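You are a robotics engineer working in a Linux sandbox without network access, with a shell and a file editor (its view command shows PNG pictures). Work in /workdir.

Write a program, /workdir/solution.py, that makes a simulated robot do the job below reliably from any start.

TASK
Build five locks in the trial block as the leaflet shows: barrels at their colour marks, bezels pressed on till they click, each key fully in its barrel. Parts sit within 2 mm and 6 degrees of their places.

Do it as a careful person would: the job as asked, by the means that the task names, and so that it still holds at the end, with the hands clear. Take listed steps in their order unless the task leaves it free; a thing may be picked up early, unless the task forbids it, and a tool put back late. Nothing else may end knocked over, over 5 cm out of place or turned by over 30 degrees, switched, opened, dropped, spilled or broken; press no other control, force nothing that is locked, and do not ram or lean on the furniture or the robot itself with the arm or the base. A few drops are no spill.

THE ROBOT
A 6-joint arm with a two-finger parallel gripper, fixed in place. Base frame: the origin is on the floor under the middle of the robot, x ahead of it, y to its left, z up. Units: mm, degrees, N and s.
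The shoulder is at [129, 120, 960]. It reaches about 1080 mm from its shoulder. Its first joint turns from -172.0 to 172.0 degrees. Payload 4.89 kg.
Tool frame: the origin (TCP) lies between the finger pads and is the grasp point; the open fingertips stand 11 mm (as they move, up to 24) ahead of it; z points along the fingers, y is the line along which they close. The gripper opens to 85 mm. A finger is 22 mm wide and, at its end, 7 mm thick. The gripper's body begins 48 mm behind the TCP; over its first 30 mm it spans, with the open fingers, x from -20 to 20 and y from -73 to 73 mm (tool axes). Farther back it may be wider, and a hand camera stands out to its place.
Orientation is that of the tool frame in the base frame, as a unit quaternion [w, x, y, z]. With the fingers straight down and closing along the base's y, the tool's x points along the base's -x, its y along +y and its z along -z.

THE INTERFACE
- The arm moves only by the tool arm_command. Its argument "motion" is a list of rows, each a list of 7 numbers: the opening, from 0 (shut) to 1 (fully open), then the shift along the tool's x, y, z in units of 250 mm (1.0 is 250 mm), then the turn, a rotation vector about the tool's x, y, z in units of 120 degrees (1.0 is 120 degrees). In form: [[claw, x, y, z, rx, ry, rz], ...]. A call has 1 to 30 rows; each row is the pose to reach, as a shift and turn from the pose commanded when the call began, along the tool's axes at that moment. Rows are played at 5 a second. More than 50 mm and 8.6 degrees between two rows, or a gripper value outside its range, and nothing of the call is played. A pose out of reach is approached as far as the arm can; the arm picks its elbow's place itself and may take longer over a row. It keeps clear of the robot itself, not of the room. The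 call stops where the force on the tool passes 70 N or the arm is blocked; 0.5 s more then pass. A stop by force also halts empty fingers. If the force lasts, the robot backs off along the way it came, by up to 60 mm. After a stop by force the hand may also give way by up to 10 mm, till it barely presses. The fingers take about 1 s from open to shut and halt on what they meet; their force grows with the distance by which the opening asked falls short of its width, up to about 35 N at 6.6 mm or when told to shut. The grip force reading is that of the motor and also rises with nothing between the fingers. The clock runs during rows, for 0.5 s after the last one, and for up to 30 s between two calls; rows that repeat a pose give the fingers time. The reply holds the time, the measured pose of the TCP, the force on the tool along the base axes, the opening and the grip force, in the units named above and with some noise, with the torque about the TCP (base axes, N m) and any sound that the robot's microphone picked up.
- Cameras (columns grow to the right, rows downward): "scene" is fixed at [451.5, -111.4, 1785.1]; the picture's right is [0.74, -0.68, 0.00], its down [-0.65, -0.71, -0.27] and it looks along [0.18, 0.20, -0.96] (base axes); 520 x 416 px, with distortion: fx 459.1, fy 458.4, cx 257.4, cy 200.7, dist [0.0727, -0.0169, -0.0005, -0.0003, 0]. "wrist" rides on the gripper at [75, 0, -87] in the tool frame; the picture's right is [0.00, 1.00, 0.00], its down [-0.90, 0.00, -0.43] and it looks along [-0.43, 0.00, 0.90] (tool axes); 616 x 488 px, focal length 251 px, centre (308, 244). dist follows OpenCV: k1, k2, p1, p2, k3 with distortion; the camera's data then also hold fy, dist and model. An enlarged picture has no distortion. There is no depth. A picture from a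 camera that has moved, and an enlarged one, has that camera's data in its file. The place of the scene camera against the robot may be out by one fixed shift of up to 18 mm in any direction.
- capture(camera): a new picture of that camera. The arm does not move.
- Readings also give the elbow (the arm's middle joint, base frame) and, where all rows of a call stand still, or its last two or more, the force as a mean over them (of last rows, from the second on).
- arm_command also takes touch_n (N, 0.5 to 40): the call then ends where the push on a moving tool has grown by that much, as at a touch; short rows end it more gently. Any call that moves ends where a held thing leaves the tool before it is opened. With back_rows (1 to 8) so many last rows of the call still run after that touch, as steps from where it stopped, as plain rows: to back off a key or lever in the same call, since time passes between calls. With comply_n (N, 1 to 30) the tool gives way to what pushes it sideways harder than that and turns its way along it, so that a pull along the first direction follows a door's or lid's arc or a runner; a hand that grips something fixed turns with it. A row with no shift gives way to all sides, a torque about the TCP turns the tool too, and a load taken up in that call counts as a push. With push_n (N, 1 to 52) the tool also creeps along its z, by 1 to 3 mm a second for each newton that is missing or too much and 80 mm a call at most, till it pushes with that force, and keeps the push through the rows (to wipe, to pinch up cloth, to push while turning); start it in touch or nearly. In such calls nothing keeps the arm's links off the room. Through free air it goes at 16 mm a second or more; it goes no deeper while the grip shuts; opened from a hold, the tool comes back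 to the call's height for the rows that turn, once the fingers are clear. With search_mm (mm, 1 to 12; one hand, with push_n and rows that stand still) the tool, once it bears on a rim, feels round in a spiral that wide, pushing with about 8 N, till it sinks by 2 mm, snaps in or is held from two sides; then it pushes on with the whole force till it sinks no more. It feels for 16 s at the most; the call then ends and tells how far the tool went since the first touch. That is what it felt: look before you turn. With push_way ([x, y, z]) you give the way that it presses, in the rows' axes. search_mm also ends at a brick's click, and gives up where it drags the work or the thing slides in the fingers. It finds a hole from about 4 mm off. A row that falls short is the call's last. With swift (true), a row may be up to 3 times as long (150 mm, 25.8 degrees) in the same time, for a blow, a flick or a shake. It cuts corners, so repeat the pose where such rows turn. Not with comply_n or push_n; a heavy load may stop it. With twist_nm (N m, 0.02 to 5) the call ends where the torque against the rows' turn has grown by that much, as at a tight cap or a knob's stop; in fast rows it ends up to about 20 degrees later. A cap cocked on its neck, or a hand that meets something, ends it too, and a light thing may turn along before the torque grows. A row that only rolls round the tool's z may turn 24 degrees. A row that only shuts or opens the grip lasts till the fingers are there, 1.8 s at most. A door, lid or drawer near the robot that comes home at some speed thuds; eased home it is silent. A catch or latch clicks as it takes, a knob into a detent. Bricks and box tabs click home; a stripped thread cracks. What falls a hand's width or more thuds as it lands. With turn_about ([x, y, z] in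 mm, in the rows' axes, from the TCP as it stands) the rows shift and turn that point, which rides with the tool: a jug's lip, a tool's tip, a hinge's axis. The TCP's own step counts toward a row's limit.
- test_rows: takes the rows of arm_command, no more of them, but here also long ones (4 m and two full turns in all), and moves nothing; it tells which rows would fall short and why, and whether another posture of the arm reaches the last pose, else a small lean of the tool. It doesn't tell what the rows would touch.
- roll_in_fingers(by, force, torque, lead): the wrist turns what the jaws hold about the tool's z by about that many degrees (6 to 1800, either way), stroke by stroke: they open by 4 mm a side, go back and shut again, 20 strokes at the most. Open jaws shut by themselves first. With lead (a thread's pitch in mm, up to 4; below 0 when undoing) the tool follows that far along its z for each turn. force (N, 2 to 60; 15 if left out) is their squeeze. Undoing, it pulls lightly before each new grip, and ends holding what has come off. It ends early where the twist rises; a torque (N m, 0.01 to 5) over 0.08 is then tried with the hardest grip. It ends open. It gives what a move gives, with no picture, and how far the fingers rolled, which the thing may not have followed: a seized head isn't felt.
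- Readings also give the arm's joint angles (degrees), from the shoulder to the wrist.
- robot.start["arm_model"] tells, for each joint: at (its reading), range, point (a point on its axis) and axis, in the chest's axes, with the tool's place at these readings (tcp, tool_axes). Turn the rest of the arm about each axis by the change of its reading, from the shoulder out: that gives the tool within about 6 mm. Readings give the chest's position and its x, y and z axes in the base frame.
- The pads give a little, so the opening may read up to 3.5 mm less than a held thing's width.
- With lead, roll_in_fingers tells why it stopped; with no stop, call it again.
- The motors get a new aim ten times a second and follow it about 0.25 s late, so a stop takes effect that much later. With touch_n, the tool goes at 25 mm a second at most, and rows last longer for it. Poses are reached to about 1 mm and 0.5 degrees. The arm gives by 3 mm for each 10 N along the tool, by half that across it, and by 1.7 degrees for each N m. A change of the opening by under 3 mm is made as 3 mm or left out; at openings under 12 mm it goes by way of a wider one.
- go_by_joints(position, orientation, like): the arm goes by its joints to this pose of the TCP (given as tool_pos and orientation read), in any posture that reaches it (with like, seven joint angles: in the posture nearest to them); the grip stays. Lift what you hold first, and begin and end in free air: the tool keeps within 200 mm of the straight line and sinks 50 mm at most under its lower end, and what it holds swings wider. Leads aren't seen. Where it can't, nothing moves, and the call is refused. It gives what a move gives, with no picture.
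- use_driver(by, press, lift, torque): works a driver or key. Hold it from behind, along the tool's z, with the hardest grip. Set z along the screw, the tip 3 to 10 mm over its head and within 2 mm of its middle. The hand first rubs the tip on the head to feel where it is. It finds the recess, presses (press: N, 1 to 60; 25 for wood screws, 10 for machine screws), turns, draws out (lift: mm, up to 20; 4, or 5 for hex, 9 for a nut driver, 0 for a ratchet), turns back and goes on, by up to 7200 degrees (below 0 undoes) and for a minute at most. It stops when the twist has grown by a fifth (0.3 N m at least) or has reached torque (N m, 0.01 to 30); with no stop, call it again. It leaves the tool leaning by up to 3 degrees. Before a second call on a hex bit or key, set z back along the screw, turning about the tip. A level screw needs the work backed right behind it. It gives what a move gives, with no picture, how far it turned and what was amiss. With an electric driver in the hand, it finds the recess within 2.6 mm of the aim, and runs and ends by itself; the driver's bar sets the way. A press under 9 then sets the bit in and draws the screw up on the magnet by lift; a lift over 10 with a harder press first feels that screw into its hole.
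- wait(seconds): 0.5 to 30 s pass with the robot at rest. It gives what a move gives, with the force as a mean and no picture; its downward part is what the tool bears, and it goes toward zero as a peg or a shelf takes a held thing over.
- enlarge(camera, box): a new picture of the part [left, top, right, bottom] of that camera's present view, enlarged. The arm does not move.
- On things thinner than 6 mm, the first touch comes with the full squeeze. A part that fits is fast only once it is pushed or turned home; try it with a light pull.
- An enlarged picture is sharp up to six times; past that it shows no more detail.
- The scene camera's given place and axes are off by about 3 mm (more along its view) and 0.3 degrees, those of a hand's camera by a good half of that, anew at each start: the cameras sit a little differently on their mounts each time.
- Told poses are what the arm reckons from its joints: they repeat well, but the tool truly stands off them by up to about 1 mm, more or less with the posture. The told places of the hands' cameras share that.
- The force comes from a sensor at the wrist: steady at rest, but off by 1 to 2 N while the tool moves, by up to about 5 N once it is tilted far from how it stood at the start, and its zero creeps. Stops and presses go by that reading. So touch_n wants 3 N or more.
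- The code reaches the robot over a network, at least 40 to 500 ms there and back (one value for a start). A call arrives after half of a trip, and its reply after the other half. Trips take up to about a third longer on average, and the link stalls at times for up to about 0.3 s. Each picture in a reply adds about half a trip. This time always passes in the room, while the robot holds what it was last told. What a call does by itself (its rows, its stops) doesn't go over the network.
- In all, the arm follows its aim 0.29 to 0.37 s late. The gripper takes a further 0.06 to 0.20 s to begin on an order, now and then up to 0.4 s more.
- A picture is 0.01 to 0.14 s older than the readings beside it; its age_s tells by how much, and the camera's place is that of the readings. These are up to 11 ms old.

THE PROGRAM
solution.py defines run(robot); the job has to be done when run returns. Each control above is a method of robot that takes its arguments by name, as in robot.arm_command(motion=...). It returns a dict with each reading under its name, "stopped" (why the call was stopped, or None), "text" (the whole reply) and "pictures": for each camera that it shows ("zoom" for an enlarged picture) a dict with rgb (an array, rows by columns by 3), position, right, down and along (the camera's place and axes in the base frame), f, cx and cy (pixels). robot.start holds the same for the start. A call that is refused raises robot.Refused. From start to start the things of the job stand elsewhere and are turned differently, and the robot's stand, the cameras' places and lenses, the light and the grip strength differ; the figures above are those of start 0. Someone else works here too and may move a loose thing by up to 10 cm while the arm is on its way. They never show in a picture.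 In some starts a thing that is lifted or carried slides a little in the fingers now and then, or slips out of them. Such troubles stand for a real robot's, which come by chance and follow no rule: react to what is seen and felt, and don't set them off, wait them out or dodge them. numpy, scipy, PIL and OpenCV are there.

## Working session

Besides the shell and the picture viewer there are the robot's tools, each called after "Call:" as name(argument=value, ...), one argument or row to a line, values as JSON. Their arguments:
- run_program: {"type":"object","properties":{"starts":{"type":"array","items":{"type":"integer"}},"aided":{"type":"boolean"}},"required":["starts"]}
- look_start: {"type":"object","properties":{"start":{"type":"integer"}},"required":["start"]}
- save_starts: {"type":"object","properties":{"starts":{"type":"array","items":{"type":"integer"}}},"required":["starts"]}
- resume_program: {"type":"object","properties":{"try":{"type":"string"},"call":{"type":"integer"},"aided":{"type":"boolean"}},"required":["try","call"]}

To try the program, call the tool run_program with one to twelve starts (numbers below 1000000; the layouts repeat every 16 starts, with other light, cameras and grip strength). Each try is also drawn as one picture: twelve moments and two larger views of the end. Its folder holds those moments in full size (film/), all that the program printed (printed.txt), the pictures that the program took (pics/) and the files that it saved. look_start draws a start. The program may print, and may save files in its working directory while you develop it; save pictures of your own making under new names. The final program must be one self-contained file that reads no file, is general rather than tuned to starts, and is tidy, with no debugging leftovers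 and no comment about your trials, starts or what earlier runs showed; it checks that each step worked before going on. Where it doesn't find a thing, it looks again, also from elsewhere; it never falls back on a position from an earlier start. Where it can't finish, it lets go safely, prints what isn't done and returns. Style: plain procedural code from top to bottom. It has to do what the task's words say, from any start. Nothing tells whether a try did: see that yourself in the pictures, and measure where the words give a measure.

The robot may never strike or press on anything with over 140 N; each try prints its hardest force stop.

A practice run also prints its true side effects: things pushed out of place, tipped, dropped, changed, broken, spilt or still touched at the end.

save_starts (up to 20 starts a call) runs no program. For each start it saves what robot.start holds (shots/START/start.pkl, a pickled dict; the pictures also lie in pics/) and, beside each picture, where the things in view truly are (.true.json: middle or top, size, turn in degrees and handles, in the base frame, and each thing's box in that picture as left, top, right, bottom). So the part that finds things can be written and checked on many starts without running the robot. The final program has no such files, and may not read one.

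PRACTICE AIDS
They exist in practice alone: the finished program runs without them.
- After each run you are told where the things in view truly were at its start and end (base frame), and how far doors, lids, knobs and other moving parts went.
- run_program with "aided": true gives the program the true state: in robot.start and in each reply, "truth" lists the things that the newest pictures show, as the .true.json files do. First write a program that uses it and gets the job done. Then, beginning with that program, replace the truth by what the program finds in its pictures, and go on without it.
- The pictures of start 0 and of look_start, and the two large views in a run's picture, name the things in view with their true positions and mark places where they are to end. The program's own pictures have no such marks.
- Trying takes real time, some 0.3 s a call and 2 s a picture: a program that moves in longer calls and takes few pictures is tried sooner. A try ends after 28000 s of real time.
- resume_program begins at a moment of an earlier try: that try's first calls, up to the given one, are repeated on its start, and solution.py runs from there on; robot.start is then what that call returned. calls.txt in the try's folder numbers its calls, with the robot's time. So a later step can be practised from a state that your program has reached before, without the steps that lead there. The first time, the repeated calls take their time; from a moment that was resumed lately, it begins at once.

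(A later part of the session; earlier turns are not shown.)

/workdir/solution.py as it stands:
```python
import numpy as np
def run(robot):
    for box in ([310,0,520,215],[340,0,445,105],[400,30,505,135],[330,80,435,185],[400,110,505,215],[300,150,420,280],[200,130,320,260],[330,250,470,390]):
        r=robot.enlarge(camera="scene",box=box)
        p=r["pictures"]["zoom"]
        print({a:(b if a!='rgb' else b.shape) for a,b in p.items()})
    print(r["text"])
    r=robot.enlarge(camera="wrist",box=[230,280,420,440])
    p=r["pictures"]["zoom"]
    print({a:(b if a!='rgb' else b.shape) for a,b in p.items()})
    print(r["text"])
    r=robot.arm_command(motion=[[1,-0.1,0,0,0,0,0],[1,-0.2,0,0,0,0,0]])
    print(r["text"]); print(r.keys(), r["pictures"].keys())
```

View /workdir/pics/sc0.png

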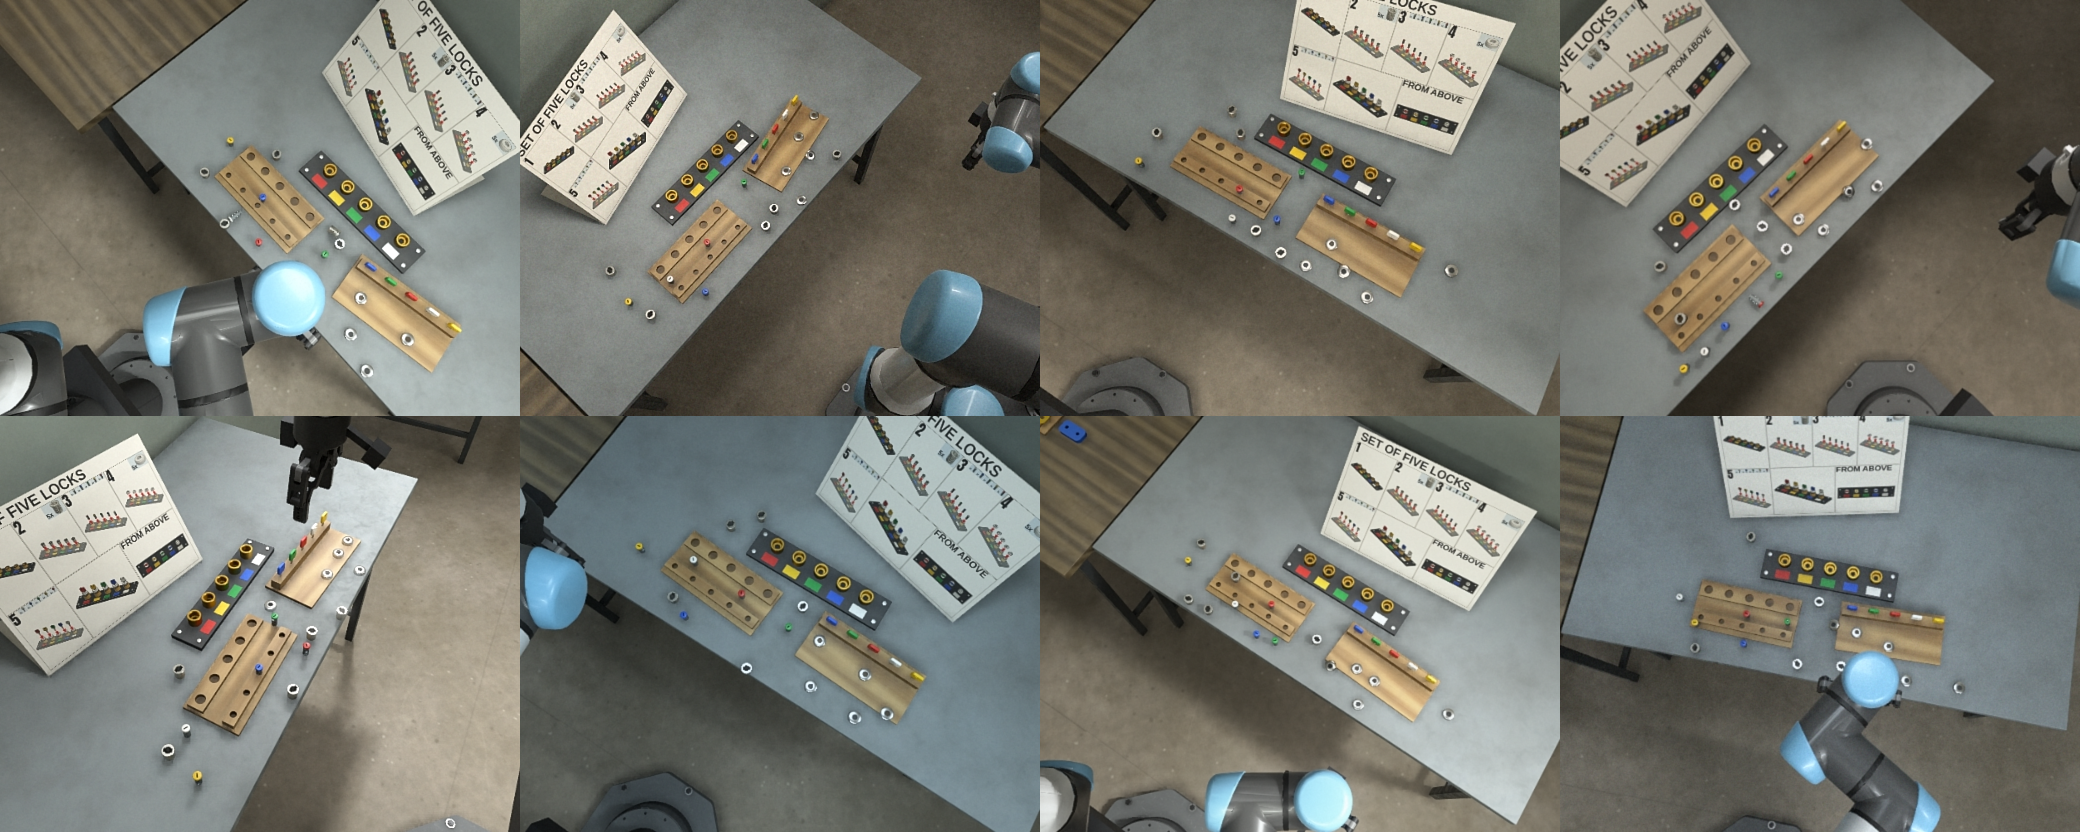

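View /workdir/pics/sc1.png

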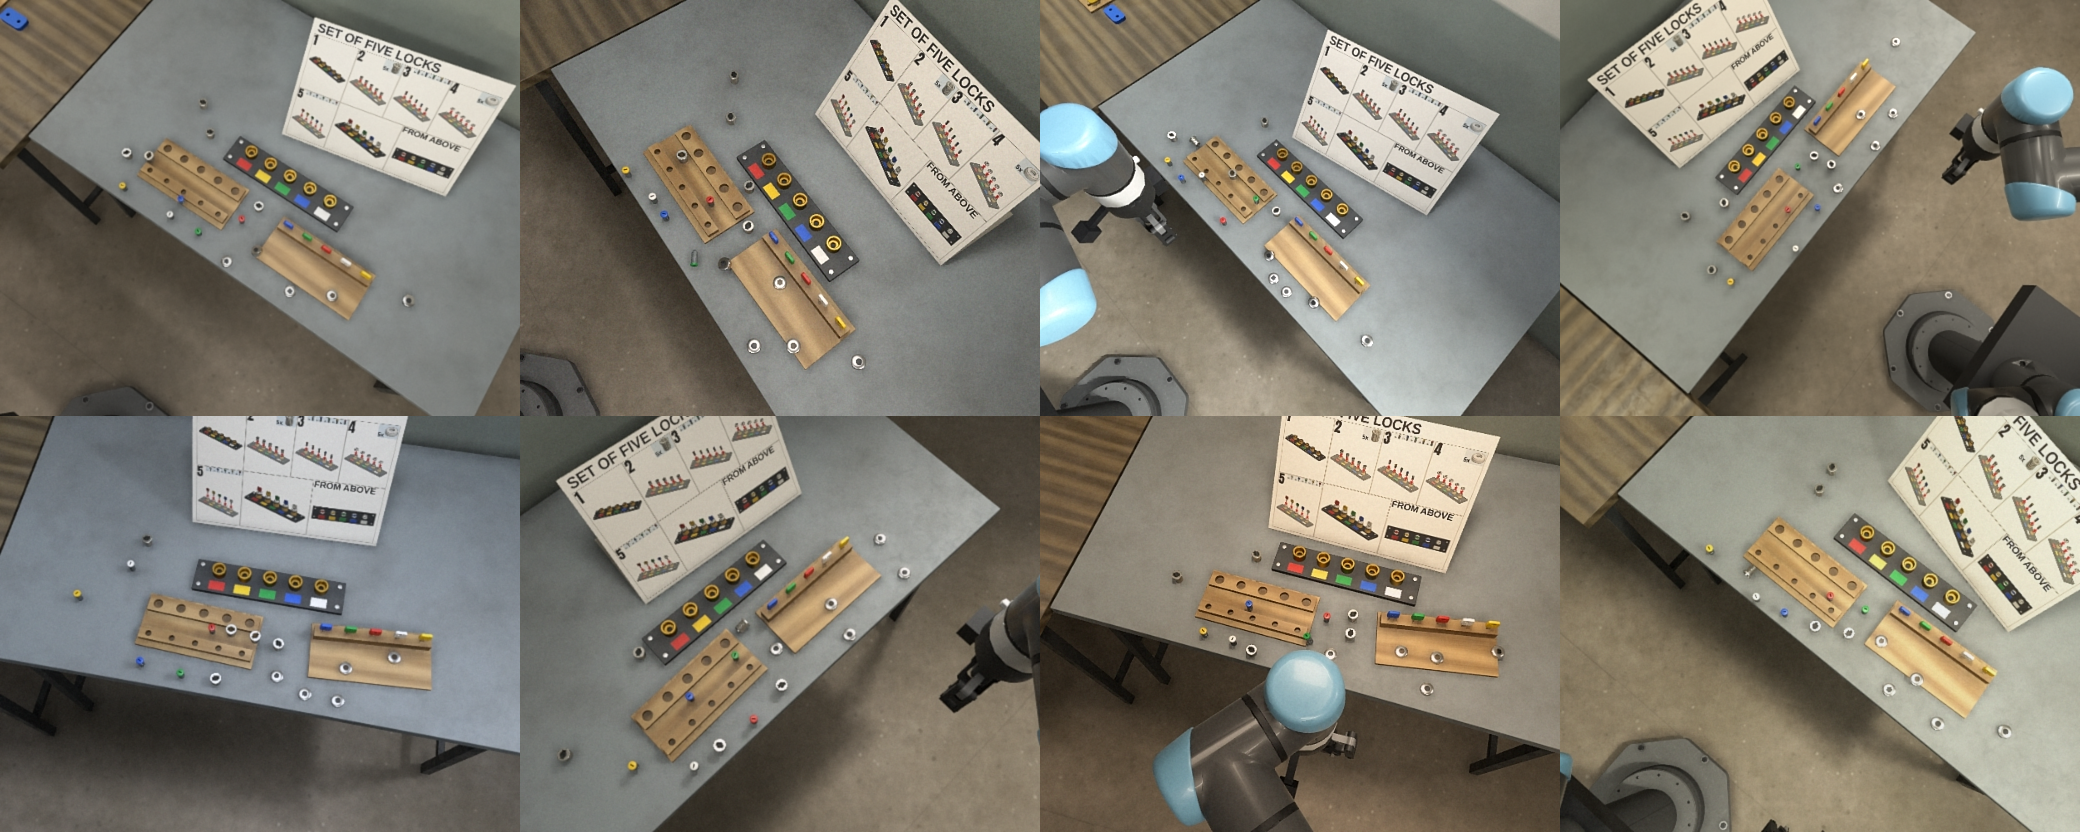

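```bash
cd /workdir; python3 -c "
import json,pickle
for s in range(16):
    t=json.load(open(f'shots/{s}/pics/000_scene.true.json'))['things']
    print('---',s,len(t))
    print('; '.join(f\"{o['name'].replace('lock housing','H').replace('chrome bezel','Z').replace(' barrel','B').replace(' trial key','K')} {[int(v) for v in o['centre']]} y{o['yaw']:.0f} t{o['tilt']}\" for o in sorted(t,key=lambda o:o['name'].split()[-1])))
"
```

```text
--- 0 16
redB [579, 40, 756] y59 t0; yellowB [694, 264, 756] y95 t0; greenB [668, -79, 756] y12 t0; blueB [654, 108, 764] y-16 t0; whiteB [583, 125, 747] y85 t87; Z [605, -57, 745] y-122 t0; Z [660, -198, 753] y-44 t0; Z [591, -237, 745] y153 t0; H [723, -56, 750] y-171 t86; H [753, 167, 752] y24 t0; H [551, 124, 752] y-27 t0; H [709, -85, 752] y75 t0; H [599, 248, 752] y122 t0; redK [731, -262, 776] y-80 t2; yellowK [749, -360, 776] y-80 t2; greenK [723, -213, 776] y-80 t2
--- 1 16
redB [712, 35, 764] y170 t0; yellowB [753, 258, 756] y-32 t0; greenB [752, -144, 756] y-123 t0; blueB [634, 125, 756] y28 t0; whiteB [715, 158, 764] y-83 t0; Z [695, -243, 753] y-64 t0; Z [615, -208, 745] y-86 t0; Z [677, -320, 749] y-136 t19; H [649, -141, 752] y124 t0; H [843, 235, 752] y155 t0; H [695, 246, 752] y103 t0; H [635, -93, 752] y-68 t0; H [624, -363, 752] y-112 t0; redK [782, -301, 776] y-81 t2; yellowK [799, -400, 776] y-81 t2; greenK [774, -252, 776] y-81 t2
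--- 2 16
redB [685, -95, 764] y-90 t0; yellowB [630, 134, 756] y-138 t0; greenB [790, -189, 756] y21 t0; blueB [670, -199, 756] y-163 t0; whiteB [623, -116, 756] y94 t0; Z [619, -300, 745] y-2 t0; Z [685, -325, 753] y-90 t0; Z [648, -375, 749] y128 t19; H [847, 34, 752] y-175 t0; H [710, 147, 752] y-147 t0; H [613, -243, 752] y137 t0; H [807, -17, 752] y28 t0; H [627, -173, 752] y143 t0; redK [755, -376, 776] y-90 t2; yellowK [755, -476, 776] y-90 t2; greenK [755, -326, 776] y-90 t2
--- 3 16
redB [579, -44, 747] y98 t87; yellowB [584, 141, 756] y80 t0; greenB [580, -115, 756] y-114 t0; blueB [585, 31, 756] y-17 t0; whiteB [579, 91, 756] y-48 t0; Z [635, -225, 753] y-90 t0; Z [582, -246, 745] y-78 t0; Z [602, -344, 750] y-163 t23; H [768, 44, 752] y-122 t0; H [608, -163, 752] y112 t0; H [752, -152, 752] y-71 t0; H [659, 83, 760] y140 t0; H [677, -161, 752] y39 t0; redK [705, -326, 776] y-90 t2; yellowK [705, -426, 776] y-90 t2; greenK [705, -276, 776] y-90 t2
--- 4 16
redB [578, -88, 756] y128 t0; yellowB [630, 231, 756] y129 t0; greenB [664, -119, 764] y76 t0; blueB [635, 5, 764] y-90 t0; whiteB [692, 170, 756] y61 t0; Z [697, -165, 745] y-165 t0; Z [622, -302, 753] y-122 t0; Z [562, -355, 745] y-170 t0; H [561, 9, 752] y66 t0; H [551, -210, 752] y153 t0; H [775, 72, 752] y-110 t0; H [700, 216, 752] y-159 t0; H [585, -132, 752] y18 t0; redK [699, -333, 776] y-95 t2; yellowK [691, -433, 776] y-95 t2; greenK [703, -283, 776] y-95 t2
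--- 5 16
redB [728, 56, 764] y29 t0; yellowB [701, 304, 756] y-84 t0; greenB [721, -67, 756] y-9 t0; blueB [625, 134, 756] y-140 t0; whiteB [736, 184, 764] y40 t0; Z [733, -137, 753] y-58 t0; Z [642, -170, 745] y104 t0; Z [636, -278, 745] y-96 t0; H [601, -39, 752] y126 t0; H [647, 180, 752] y13 t0; H [777, -68, 752] y-12 t0; H [910, 122, 752] y-21 t0; H [854, 168, 752] y-21 t0; redK [769, -237, 776] y-93 t2; yellowK [764, -337, 776] y-93 t2; greenK [771, -187, 776] y-93 t2
--- 6 16
redB [761, 13, 764] y-66 t0; yellowB [743, 253, 756] y-83 t0; greenB [691, -45, 756] y138 t0; blueB [681, 2, 756] y-84 t0; whiteB [712, 86, 764] y125 t0; Z [718, -186, 750] y-73 t27; Z [745, -242, 753] y-93 t0; Z [743, -292, 753] y-93 t0; H [774, 130, 760] y-178 t0; H [751, -125, 752] y88 t0; H [669, 138, 752] y-148 t0; H [664, 193, 752] y-75 t0; H [803, 258, 752] y-45 t0; redK [812, -296, 776] y-93 t2; yellowK [807, -396, 776] y-93 t2; greenK [815, -247, 776] y-93 t2
--- 7 16
redB [766, 113, 764] y-105 t0; yellowB [723, 226, 764] y99 t0; greenB [767, 15, 764] y34 t0; blueB [697, 106, 756] y-100 t0; whiteB [778, 278, 756] y-116 t0; Z [784, -94, 749] y18 t21; Z [776, -150, 753] y-135 t0; Z [757, -230, 753] y-88 t0; H [666, 215, 752] y13 t0; H [674, -27, 752] y-140 t0; H [961, 146, 752] y175 t0; H [831, -49, 752] y90 t0; H [688, -128, 752] y-105 t0; redK [827, -228, 776] y-88 t2; yellowK [831, -328, 776] y-88 t2; greenK [825, -178, 776] y-88 t2
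--- 8 16
redB [763, -26, 756] y-108 t0; yellowB [670, 252, 756] y102 t0; greenB [681, 39, 756] y-118 t0; blueB [720, 117, 764] y-89 t0; whiteB [677, 117, 756] y14 t0; Z [723, -95, 751] y-149 t29; Z [664, -52, 745] y-3 t0; Z [690, -209, 745] y154 t0; H [960, 231, 752] y-74 t0; H [743, 301, 752] y-37 t0; H [766, 249, 760] y-161 t0; H [813, -40, 752] y105 t0; H [903, 168, 752] y117 t0; redK [805, -226, 776] y-90 t2; yellowK [805, -326, 776] y-90 t2; greenK [805, -176, 776] y-90 t2
--- 9 16
redB [765, -9, 764] y11 t0; yellowB [660, 149, 756] y159 t0; greenB [678, -84, 747] y-38 t88; blueB [675, 20, 756] y-47 t0; whiteB [675, 67, 756] y-13 t0; Z [719, -129, 749] y-102 t19; Z [786, -223, 753] y-65 t0; Z [680, -291, 745] y-156 t0; H [909, 139, 752] y59 t0; H [772, 114, 760] y-38 t0; H [799, -94, 752] y31 t0; H [974, 226, 752] y-111 t0; H [850, -21, 752] y-169 t0; redK [824, -251, 776] y-88 t2; yellowK [827, -351, 776] y-88 t2; greenK [822, -201, 776] y-88 t2
--- 10 16
redB [677, 63, 756] y-126 t0; yellowB [680, 295, 756] y153 t0; greenB [774, 48, 764] y-137 t0; blueB [674, 230, 756] y71 t0; whiteB [716, 194, 764] y98 t0; Z [703, -79, 750] y-118 t24; Z [673, -127, 745] y-5 t0; Z [673, -172, 745] y6 t0; H [772, 303, 750] y168 t86; H [778, 148, 760] y-121 t0; H [953, 217, 752] y-125 t0; H [792, -7, 752] y173 t0; H [736, 355, 752] y115 t0; redK [805, -176, 776] y-90 t2; yellowK [805, -276, 776] y-90 t2; greenK [805, -126, 776] y-90 t2
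--- 11 16
redB [735, 5, 764] y-90 t0; yellowB [732, 229, 756] y-145 t0; greenB [788, -100, 756] y-85 t0; blueB [681, -47, 756] y-130 t0; whiteB [659, 68, 756] y-177 t0; Z [673, -123, 745] y176 t0; Z [666, -276, 745] y-176 t0; Z [748, -318, 753] y-90 t0; H [789, 237, 752] y127 t0; H [930, 177, 752] y13 t0; H [774, -150, 752] y-140 t0; H [724, -159, 752] y148 t0; H [876, 90, 752] y-42 t0; redK [818, -320, 776] y-90 t2; yellowK [818, -420, 776] y-90 t2; greenK [819, -270, 776] y-90 t2
--- 12 16
redB [826, -62, 764] y19 t0; yellowB [853, 234, 756] y141 t0; greenB [723, -19, 756] y-103 t0; blueB [733, 67, 756] y-117 t0; whiteB [942, 142, 756] y-5 t0; Z [757, -211, 745] y73 t0; Z [798, -347, 753] y-86 t0; Z [731, -273, 745] y-115 t0; H [827, -153, 760] y137 t0; H [832, -102, 760] y94 t0; H [822, -203, 752] y47 t0; H [726, -91, 752] y-66 t0; H [1013, 126, 752] y113 t0; redK [871, -392, 776] y-86 t2; yellowK [879, -492, 776] y-86 t2; greenK [868, -342, 776] y-86 t2
--- 13 16
redB [666, -1, 756] y-139 t0; yellowB [753, 213, 756] y-162 t0; greenB [780, -56, 764] y-59 t0; blueB [778, 59, 764] y-80 t0; whiteB [677, 133, 756] y-49 t0; Z [743, -129, 745] y35 t0; Z [664, -258, 745] y-54 t0; Z [735, -275, 753] y-90 t0; H [917, 76, 752] y135 t0; H [674, 76, 752] y-158 t0; H [824, -111, 750] y-176 t86; H [855, 293, 752] y-52 t0; H [679, -84, 752] y-108 t0; redK [805, -276, 776] y-90 t2; yellowK [805, -376, 776] y-90 t2; greenK [805, -226, 776] y-90 t2
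--- 14 16
redB [780, -147, 756] y167 t0; yellowB [675, 92, 756] y-120 t0; greenB [724, -124, 756] y47 t22; blueB [758, 19, 764] y52 t0; whiteB [675, 28, 756] y171 t0; Z [708, -175, 745] y-80 t0; Z [752, -316, 753] y-9 t0; Z [759, -389, 753] y-80 t0; H [787, 198, 752] y-79 t0; H [803, -200, 752] y-42 t0; H [666, -16, 752] y65 t0; H [758, -205, 752] y-180 t0; H [888, 45, 752] y62 t0; redK [828, -378, 776] y-80 t2; yellowK [845, -477, 776] y-80 t2; greenK [820, -329, 776] y-80 t2
--- 15 16
redB [755, -76, 764] y-122 t0; yellowB [674, 187, 756] y-113 t0; greenB [780, -149, 756] y108 t0; blueB [669, -24, 756] y136 t0; whiteB [657, 43, 756] y61 t0; Z [751, -216, 753] y-88 t0; Z [684, -289, 745] y-32 t0; Z [735, -320, 753] y85 t0; H [695, 95, 750] y84 t86; H [932, 97, 752] y-11 t0; H [720, -154, 752] y-18 t0; H [988, 108, 752] y23 t0; H [688, -91, 752] y15 t0; redK [825, -314, 776] y-88 t2; yellowK [829, -414, 776] y-88 t2; greenK [823, -264, 776] y-88 t2
```

```bash
cd /workdir; mkdir -p dev; cat > dev/base.py <<'EOF'
import numpy as np, cv2, pickle
from scipy.spatial.transform import Rotation as Rot
DOWN=np.array([[-1.,0,0],[0,1,0],[0,0,-1]])
S={}
def Rz(d): return Rot.from_euler('z',d,degrees=True).as_matrix()
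def Ry(d): return Rot.from_euler('y',d,degrees=True).as_matrix()
def Rx(d): return Rot.from_euler('x',d,degrees=True).as_matrix()
def note(r):
    q=r['orientation']; S['p']=np.array(r['tool_pos'],float); S['R']=Rot.from_quat([q[1],q[2],q[3],q[0]]).as_matrix(); S['r']=r
    return r
def move(robot,p=None,R=None,g=None,mm=45,deg=8,hold=0,**kw):
    p=S['p'] if p is None else np.array(p,float); R=S['R'] if R is None else R
    if g is not None: S['g']=g
    d=S['R'].T@(p-S['p']); w=Rot.from_matrix(S['R'].T@R).as_rotvec(degrees=True)
    n=max(1,int(np.ceil(max(np.linalg.norm(d)/mm,np.linalg.norm(w)/deg))))
    if n+hold>30:
        f=25/n
        move(robot,S['p']+(p-S['p'])*f,S['R']@Rot.from_rotvec(w*f,degrees=True).as_matrix(),mm=mm,deg=deg,**kw)
        return move(robot,p,R,mm=mm,deg=deg,hold=hold,**kw)
    rows=[[S['g']/85,*(d*min(1,k/n)/250),*(w*min(1,k/n)/120)] for k in range(1,n+1+hold)]
    return note(robot.arm_command(motion=[[float(v) for v in r] for r in rows],**kw))
def proj(c,P):
    d=np.array(P,float)-c['position']; z=d@c['along']
    return np.stack([c['cx']+c['f']*(d@c['right'])/z, c['cy']+c['f']*(d@c['down'])/z],-1)
def cam():
    R=S['R']; return dict(position=S['p']+R@[75,0,-87],right=R@[0,1,0],down=R@[-.9036,0,-.4285],along=R@[-.4285,0,.9036],f=250.6,cx=308,cy=244)
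def zoom(robot,P,mag=6):
    u,v=proj(cam(),P); w,h=308/mag,244/mag
    u=np.clip(u,w,616-w); v=np.clip(v,h,488-h)
    r=robot.enlarge(camera='wrist',box=[float(u-w),float(v-h),float(u+w),float(v+h)])
    return r['pictures']['zoom']
def show(tag,r):
    print(tag,r['time_s'],r['tool_pos'],r['orientation'],'F',r['ft_force'],'M',r['moment'],'o',r['opening'],r['grip_force'],r['stopped'])
EOF
cat dev/base.py > solution.py; cat >> solution.py <<'EOF'
def look(robot,P,yaw=0,h=110,mag=6,tilt=0,off=0):
    # camera straight above P
    R=Rz(yaw)@DOWN@Ry(tilt)
    c=np.array(P,float)+[0,0,h]+Rz(yaw)@[-off,0,0]
    p=c-R@[75,0,-87]
    move(robot,[S['p'][0],S['p'][1],max(S['p'][2],870)])
    move(robot,[p[0],p[1],max(p[2],870)],R)
    r=move(robot,p,R,hold=2); show('look',r)
    z=zoom(robot,P,mag); print({a:b for a,b in z.items() if a!='rgb'})
def run(robot):
    note(robot.start); S['g']=85
    look(robot,[709,-85,764],h=160,tilt=0)
    look(robot,[709,-85,764],h=160,tilt=0,off=90)
    look(robot,[723,-56,750],h=170,tilt=0)
    look(robot,[668,-79,764],h=160,tilt=0,off=120)
    look(robot,[583,125,747],h=170,tilt=0)
    look(robot,[605,-57,747],h=170,tilt=0,off=90)
    look(robot,[795,-40,770],h=160,tilt=0)
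    look(robot,[795,-40,770],h=160,tilt=0,off=120)
    look(robot,[723,-213,780],h=160,tilt=0,off=140,mag=4)
    robot.capture(camera='wrist')
EOF
```

```text
(no output)
```

Call:
run_program(
  starts=[0],
)

```text
start 0: the program ran to its end; ended at 37 s after 37 calls; force stops 0; side effects: none; picture: runs/003_start0/film.png
truly, at the start (base frame, mm): lock housing middle [723.0, -56.0, 750.0], turned -171.0 degrees; red barrel middle [579.0, 40.0, 756.0], turned 59.0 degrees; lock housing middle [753.0, 167.0, 752.0], turned 24.0 degrees; yellow barrel middle [694.0, 264.0, 756.0], turned 95.0 degrees; lock housing middle [551.0, 124.0, 752.0], turned -27.0 degrees; green barrel middle [668.0, -79.0, 756.0], turned 12.0 degrees; lock housing middle [709.0, -85.0, 752.0], turned 75.0 degrees; blue barrel middle [654.0, 108.0, 764.0], turned -16.0 degrees; lock housing middle [599.0, 248.0, 752.0], turned 122.0 degrees; white barrel middle [583.0, 125.0, 747.0], turned 85.0 degrees; chrome bezel middle [605.0, -57.0, 745.0], turned -122.0 degrees; red trial key middle [731.0, -262.0, 776.0], turned -80.0 degrees; chrome bezel middle [660.0, -198.0, 753.0], turned -44.0 degrees; yellow trial key middle [749.0, -360.0, 776.0], turned -80.0 degrees; chrome bezel middle [591.0, -237.0, 745.0], turned 153.0 degrees; green trial key middle [723.0, -213.0, 776.0], turned -80.0 degrees
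truly, at the end (base frame, mm): lock housing middle [723.0, -56.0, 750.0], turned -171.0 degrees; red barrel middle [579.0, 40.0, 756.0], turned 59.0 degrees; lock housing middle [753.0, 167.0, 752.0], turned 24.0 degrees; yellow barrel middle [694.0, 264.0, 756.0], turned 95.0 degrees; lock housing middle [551.0, 124.0, 752.0], turned -27.0 degrees; green barrel middle [668.0, -79.0, 756.0], turned 12.0 degrees; lock housing middle [709.0, -85.0, 752.0], turned 75.0 degrees; blue barrel middle [654.0, 108.0, 764.0], turned -16.0 degrees; lock housing middle [599.0, 248.0, 752.0], turned 122.0 degrees; white barrel middle [583.0, 125.0, 747.0], turned 85.0 degrees; chrome bezel middle [605.0, -57.0, 745.0], turned -122.0 degrees; red trial key middle [731.0, -262.0, 776.0], turned -80.0 degrees; chrome bezel middle [660.0, -198.0, 753.0], turned -44.0 degrees; yellow trial key middle [749.0, -360.0, 776.0], turned -80.0 degrees; chrome bezel middle [591.0, -237.0, 745.0], turned 153.0 degrees; green trial key middle [723.0, -213.0, 776.0], turned -80.0 degrees
 'cx': 306.8, 'cy': 139.3, 'age_s': 0.048}
look 11.8 [797.7, -56.2, 832.7] [-0.001, 0.0, 1.0, 0.001] F [0.0, 0.0, 0.9] M [0.01, -0.01, 0.01] o 85.1 0.1 None
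{'position': array([723.3, -55.6, 920.4]), 'right': array([2.0e-04, 1.0e+00, 2.1e-03]), 'down': array([ 0.9039, -0.0011,  0.4277]), 'along': array([ 0.4277,  0.0019, -0.9039]), 'f': 1502.2, 'cx': 307.7, 'cy': 951.4, 'age_s': 0.045}
look 15.8 [622.8, -79.3, 837.7] [0.001, 0.0, 1.0, 0.0] F [0.1, -0.4, 0.8] M [0.04, 0.01, 0.01] o 85.1 0.0 None
{'position': array([547.9, -78.6, 924.8]), 'right': array([-1.0e-04,  1.0e+00,  1.6e-03]), 'down': array([ 9.025e-01, -6.000e-04,  4.307e-01]), 'along': array([ 0.4307,  0.0016, -0.9025]), 'f': 1502.9, 'cx': 305.9, 'cy': -58.6, 'age_s': 0.03}
look 20.0 [657.8, 124.6, 830.0] [0.002, 0.001, 1.0, 0.0] F [-0.2, -0.4, 0.5] M [0.04, -0.02, 0.01] o 85.1 0.1 None
{'position': array([582.6, 125.3, 916.9]), 'right': array([0.0013, 1.    , 0.0014]), 'down': array([ 0.9018, -0.0017,  0.4322]), 'along': array([ 4.322e-01,  7.000e-04, -9.018e-01]), 'f': 1504.0, 'cx': 305.6, 'cy': 958.6, 'age_s': 0.026}
look 24.0 [590.4, -56.3, 829.7] [-0.003, 0.001, 1.0, -0.003] F [0.2, -0.1, 0.4] M [-0.01, 0.02, 0.0] o 85.1 0.1 None
{'position': array([516. , -55. , 917.6]), 'right': array([ 8.0e-04,  1.0e+00, -3.8e-03]), 'down': array([9.055e-01, 9.000e-04, 4.241e-01]), 'along': array([ 0.4241, -0.0037, -0.9056]), 'f': 1502.2, 'cx': 309.5, 'cy': 175.7, 'age_s': 0.021}
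look 28.5 [869.7, -41.3, 842.6] [0.0, -0.004, 1.0, -0.003] F [0.2, 0.2, 0.3] M [-0.03, 0.03, 0.02] o 85.1 0.0 None
{'position': array([795.2, -40.5, 929.8]), 'right': array([-0.0075,  1.    , -0.0052]), 'down': array([0.9033, 0.009 , 0.4289]), 'along': array([ 0.429 , -0.0015, -0.9033]), 'f': 1502.9, 'cx': 283.7, 'cy': 953.3, 'age_s': 0.024}
look 32.1 [750.2, -39.8, 843.1] [-0.004, 0.001, 1.0, 0.0] F [0.0, 0.0, 0.4] M [0.02, 0.01, -0.02] o 85.1 0.0 None
{'position': array([675.9, -39.1, 930.9]), 'right': array([1.e-03, 1.e+00, 9.e-04]), 'down': array([ 0.9059, -0.0013,  0.4234]), 'along': array([ 4.234e-01,  3.000e-04, -9.059e-01]), 'f': 1502.2, 'cx': 308.9, 'cy': -65.3, 'age_s': 0.044}
look 36.2 [658.3, -212.3, 853.0] [-0.001, 0.0, 1.0, -0.003] F [-0.1, 0.0, 0.8] M [-0.01, 0.0, 0.0] o 85.1 0.1 None
{'position': array([ 583.7, -211.2,  940.7]), 'right': array([-6.0e-04,  1.0e+00, -4.4e-03]), 'down': array([0.9043, 0.0024, 0.4268]), 'along': array([ 0.4268, -0.0038, -0.9043]), 'f': 1002.3, 'cx': 309.2, 'cy': -39.6, 'age_s': 0.043}
```

```bash
cd /workdir; cat > dev/mont.py <<'EOF'
import cv2,numpy as np,sys
# usage: mont.py out cols scale files...
out,cols,sc=sys.argv[1],int(sys.argv[2]),float(sys.argv[3])
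ims=[cv2.imread(f) for f in sys.argv[4:]]
h,w=ims[0].shape[:2]; w,h=int(w*sc),int(h*sc)
ims=[cv2.resize(i,(w,h),interpolation=cv2.INTER_AREA) for i in ims]
while len(ims)%cols: ims.append(np.zeros_like(ims[0]))
cv2.imwrite(out,np.vstack([np.hstack(ims[i:i+cols]) for i in range(0,len(ims),cols)]))
EOF
python3 dev/mont.py pics/a.png 3 1 runs/003_start0/pics/*zoom.png; ls runs/003_start0/pics/*wrist.png
```

```text
runs/003_start0/pics/000_wrist.png
runs/003_start0/pics/043_wrist.png
```

View /workdir/pics/a.png

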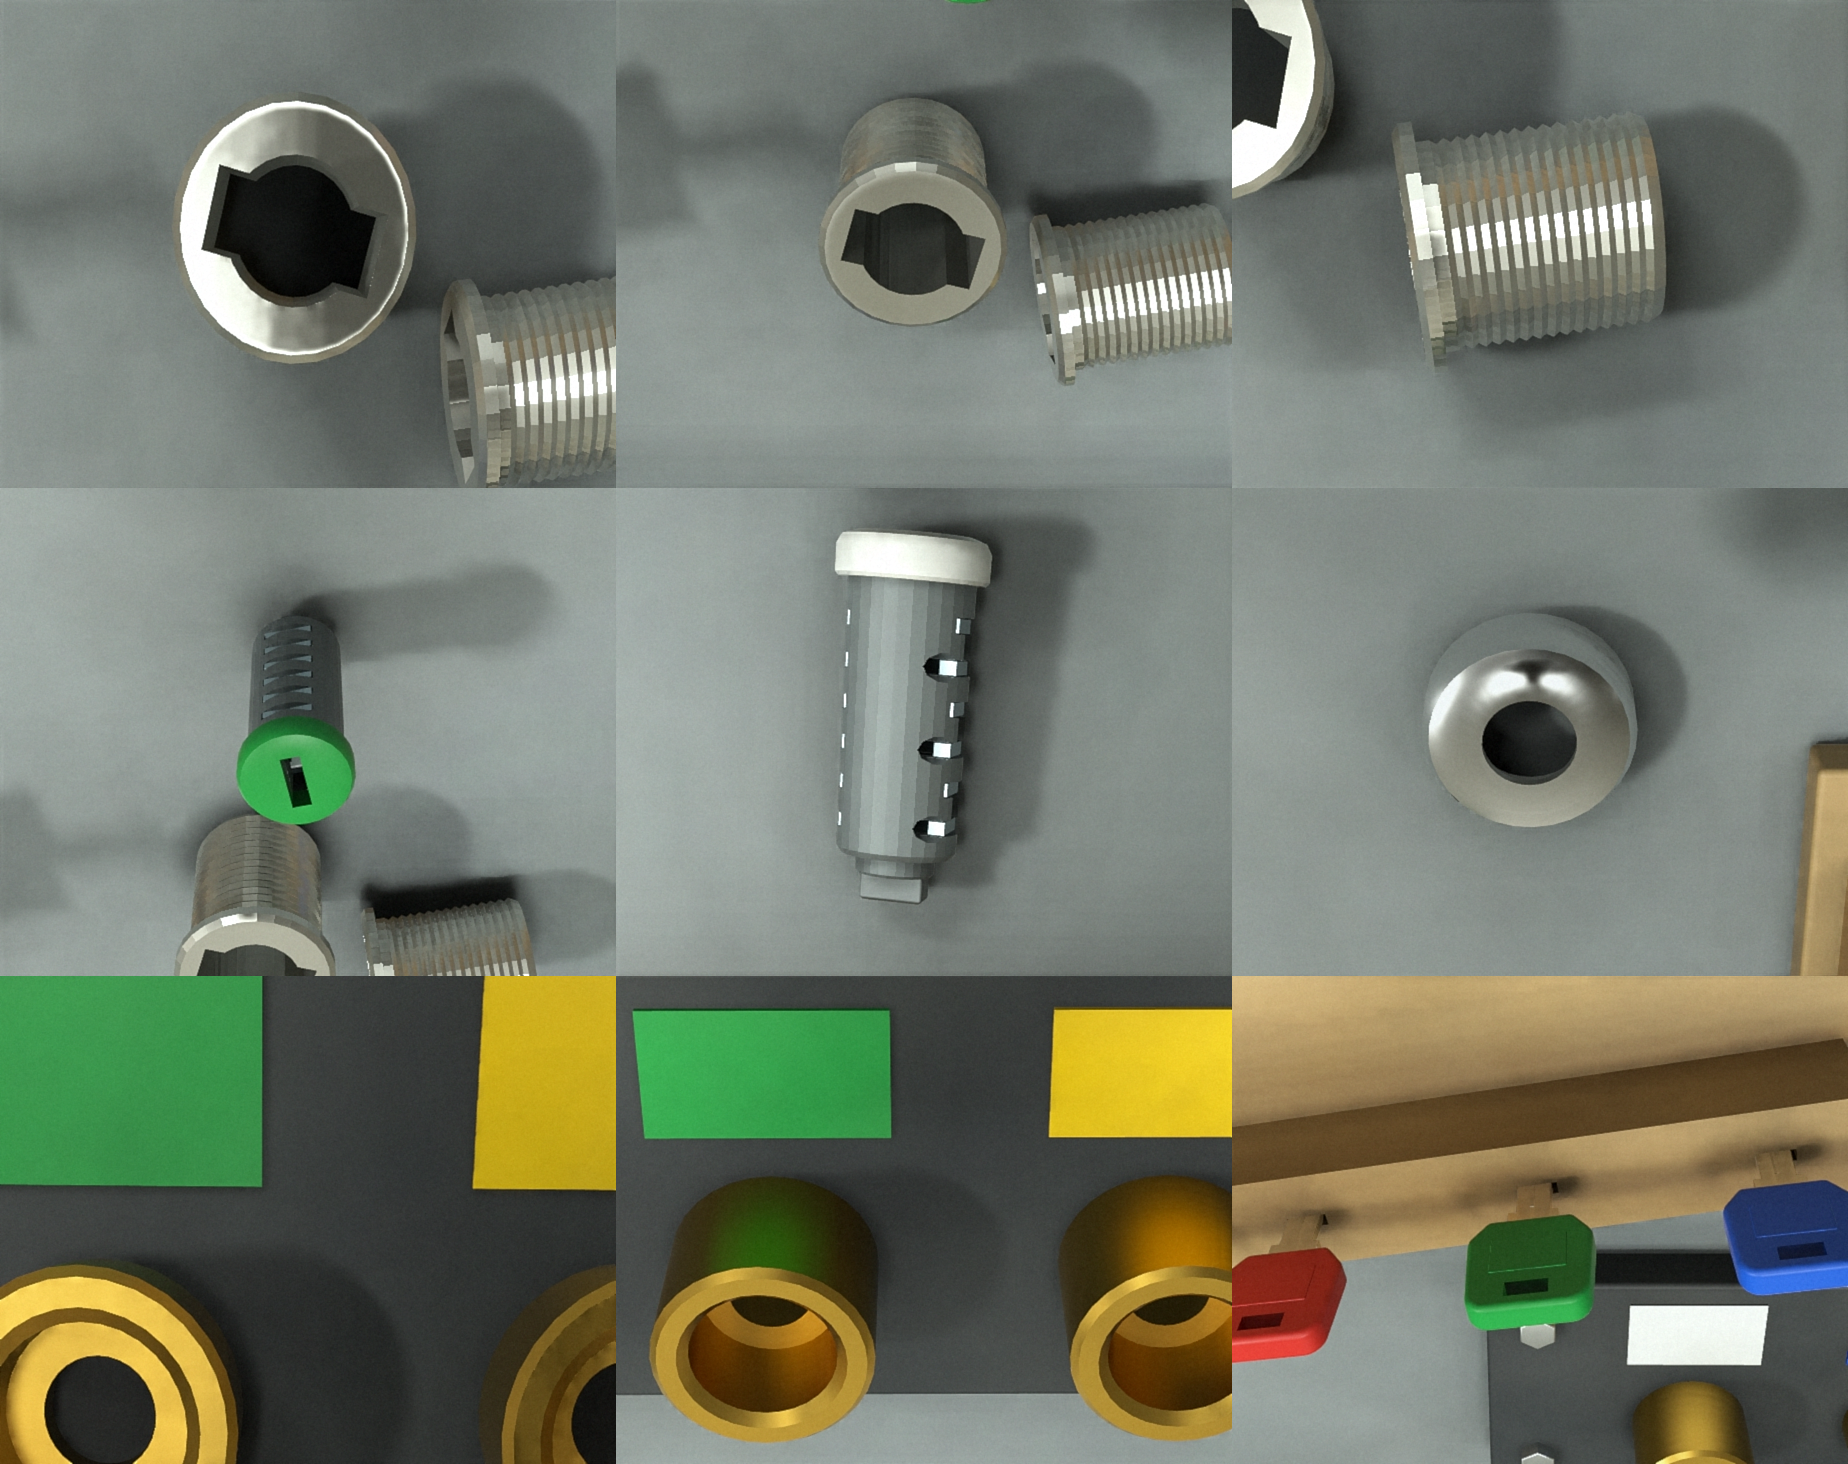

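```bash
cd /workdir; cat dev/base.py > solution.py; cat >> solution.py <<'EOF'
def run(robot):
    note(robot.start); S['g']=85
    R=DOWN@Ry(-35)
    print(R)
    r=move(robot,[780,-40,1000],R,hold=2); show('a',r)
    robot.capture(camera='wrist')
    for u in range(4):
        for v in range(2):
            robot.enlarge(camera='wrist',box=[100+u*104,130+v*110,100+u*104+130,130+v*110+110])
EOF
```

```text
(no output)
```

Call:
run_program(
  starts=[0],
)

```text
start 0: the program ran to its end; ended at 4 s after 10 calls; force stops 0; side effects: none; picture: runs/004_start0/film.png
truly, at the start (base frame, mm): lock housing middle [723.0, -56.0, 750.0], turned -171.0 degrees; red barrel middle [579.0, 40.0, 756.0], turned 59.0 degrees; lock housing middle [753.0, 167.0, 752.0], turned 24.0 degrees; yellow barrel middle [694.0, 264.0, 756.0], turned 95.0 degrees; lock housing middle [551.0, 124.0, 752.0], turned -27.0 degrees; green barrel middle [668.0, -79.0, 756.0], turned 12.0 degrees; lock housing middle [709.0, -85.0, 752.0], turned 75.0 degrees; blue barrel middle [654.0, 108.0, 764.0], turned -16.0 degrees; lock housing middle [599.0, 248.0, 752.0], turned 122.0 degrees; white barrel middle [583.0, 125.0, 747.0], turned 85.0 degrees; chrome bezel middle [605.0, -57.0, 745.0], turned -122.0 degrees; red trial key middle [731.0, -262.0, 776.0], turned -80.0 degrees; chrome bezel middle [660.0, -198.0, 753.0], turned -44.0 degrees; yellow trial key middle [749.0, -360.0, 776.0], turned -80.0 degrees; chrome bezel middle [591.0, -237.0, 745.0], turned 153.0 degrees; green trial key middle [723.0, -213.0, 776.0], turned -80.0 degrees
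truly, at the end (base frame, mm): lock housing middle [723.0, -56.0, 750.0], turned -171.0 degrees; lock housing middle [753.0, 167.0, 752.0], turned 24.0 degrees; yellow barrel middle [694.0, 264.0, 756.0], turned 95.0 degrees; lock housing middle [551.0, 124.0, 752.0], turned -27.0 degrees; green barrel middle [668.0, -79.0, 756.0], turned 12.0 degrees; lock housing middle [709.0, -85.0, 752.0], turned 75.0 degrees; blue barrel middle [654.0, 108.0, 764.0], turned -16.0 degrees; lock housing middle [599.0, 248.0, 752.0], turned 122.0 degrees; white barrel middle [583.0, 125.0, 747.0], turned 85.0 degrees; red trial key middle [731.0, -262.0, 776.0], turned -80.0 degrees; chrome bezel middle [660.0, -198.0, 753.0], turned -44.0 degrees; yellow trial key middle [749.0, -360.0, 776.0], turned -80.0 degrees; green trial key middle [723.0, -213.0, 776.0], turned -80.0 degrees; chrome bezel middle [671.0, -322.0, 753.0], turned -80.0 degrees; blue trial key middle [714.0, -163.0, 776.0], turned -80.0 degrees; chrome bezel middle [563.0, -310.0, 745.0], turned -77.0 degrees
[[-0.81915204  0.          0.57357644]
 [ 0.          1.          0.        ]
 [-0.57357644  0.         -0.81915204]]
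a 2.5 [779.5, -40.0, 999.8] [0.3, -0.002, 0.954, 0.001] F [0.3, -0.3, 1.4] M [0.0, 0.17, 0.03] o 85.1 0.1 None
```

```bash
cd /workdir; python3 dev/mont.py pics/a.png 3 1 runs/004_start0/pics/002_wrist.png runs/004_start0/pics/*zoom.png 2>/dev/null || ls runs/004_start0/pics/
```

```text
(no output)
```

View /workdir/pics/a.png

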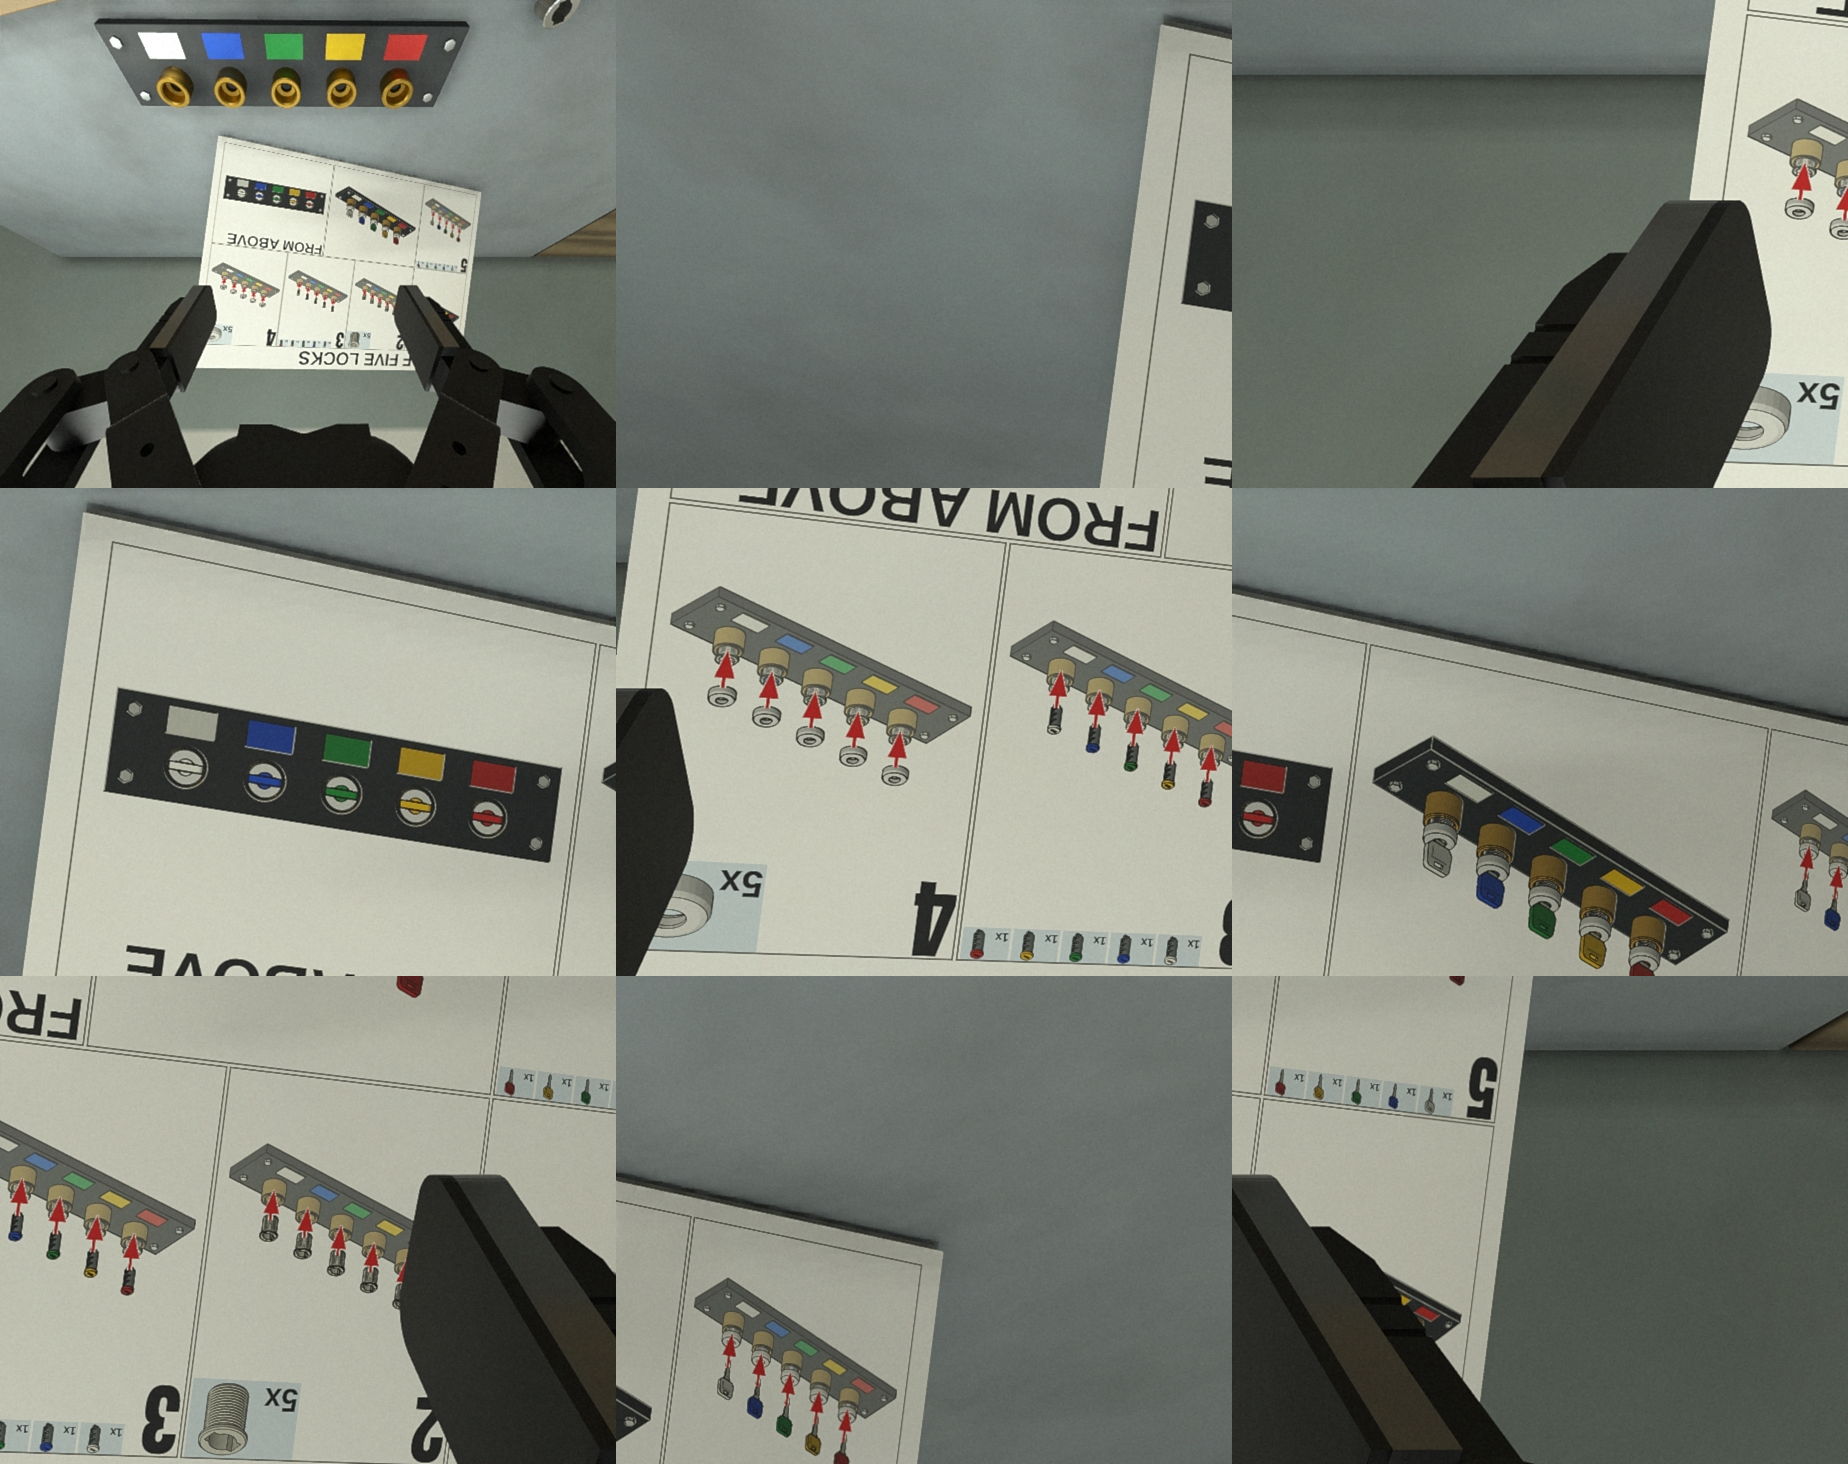

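```bash
cd /workdir; cat dev/base.py > solution.py; cat >> solution.py <<'EOF'
LOG=[]
def keep(tag,z):
    LOG.append(dict(tag=tag,pic=z,r={k:v for k,v in S['r'].items() if k not in('pictures','text')}))
def zt(robot,Pt,mag,tag):
    keep(tag,zoom(robot,S['p']+S['R']@np.array(Pt,float),mag))
def run(robot):
    note(robot.start); S['g']=85
    move(robot,[640,-400,900],DOWN,hold=2)
    zt(robot,[0,42,5],5,'f85+'); zt(robot,[0,-42,5],5,'f85-')
    for g in (40,28,15,0):
        r=move(robot,g=g,hold=6); show('g%d'%g,r)
        zt(robot,[0,0,15],3 if g>30 else 4,'f%d'%g)
    # touch the table
    for g in (0,28,50):
        move(robot,[600,-420,780],DOWN,g=g,hold=4)
        r=move(robot,[600,-420,750],mm=2,touch_n=4); show('touch%d'%g,r)
        r=note(robot.wait(seconds=1)); show('  wait',r)
    print(r['text'])
    move(robot,[600,-420,860],g=85)
    P=np.array([806,-40,768.])
    for yaw in (-120,-60,0,60,120):
        r=move(robot,P+[0,0,70],Rz(yaw)@DOWN,hold=2); show('yaw%d'%yaw,r); print(r['joint angles'])
        keep('sock%d'%yaw,zoom(robot,P,6))
    for dy in (-100,100):
        r=move(robot,P+[0,dy,70],DOWN,hold=2)
        keep('sockd%d'%dy,zoom(robot,P+[0,dy,0],6))
    pickle.dump(LOG,open('log.pkl','wb'))
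EOF
```

```text
(no output)
```

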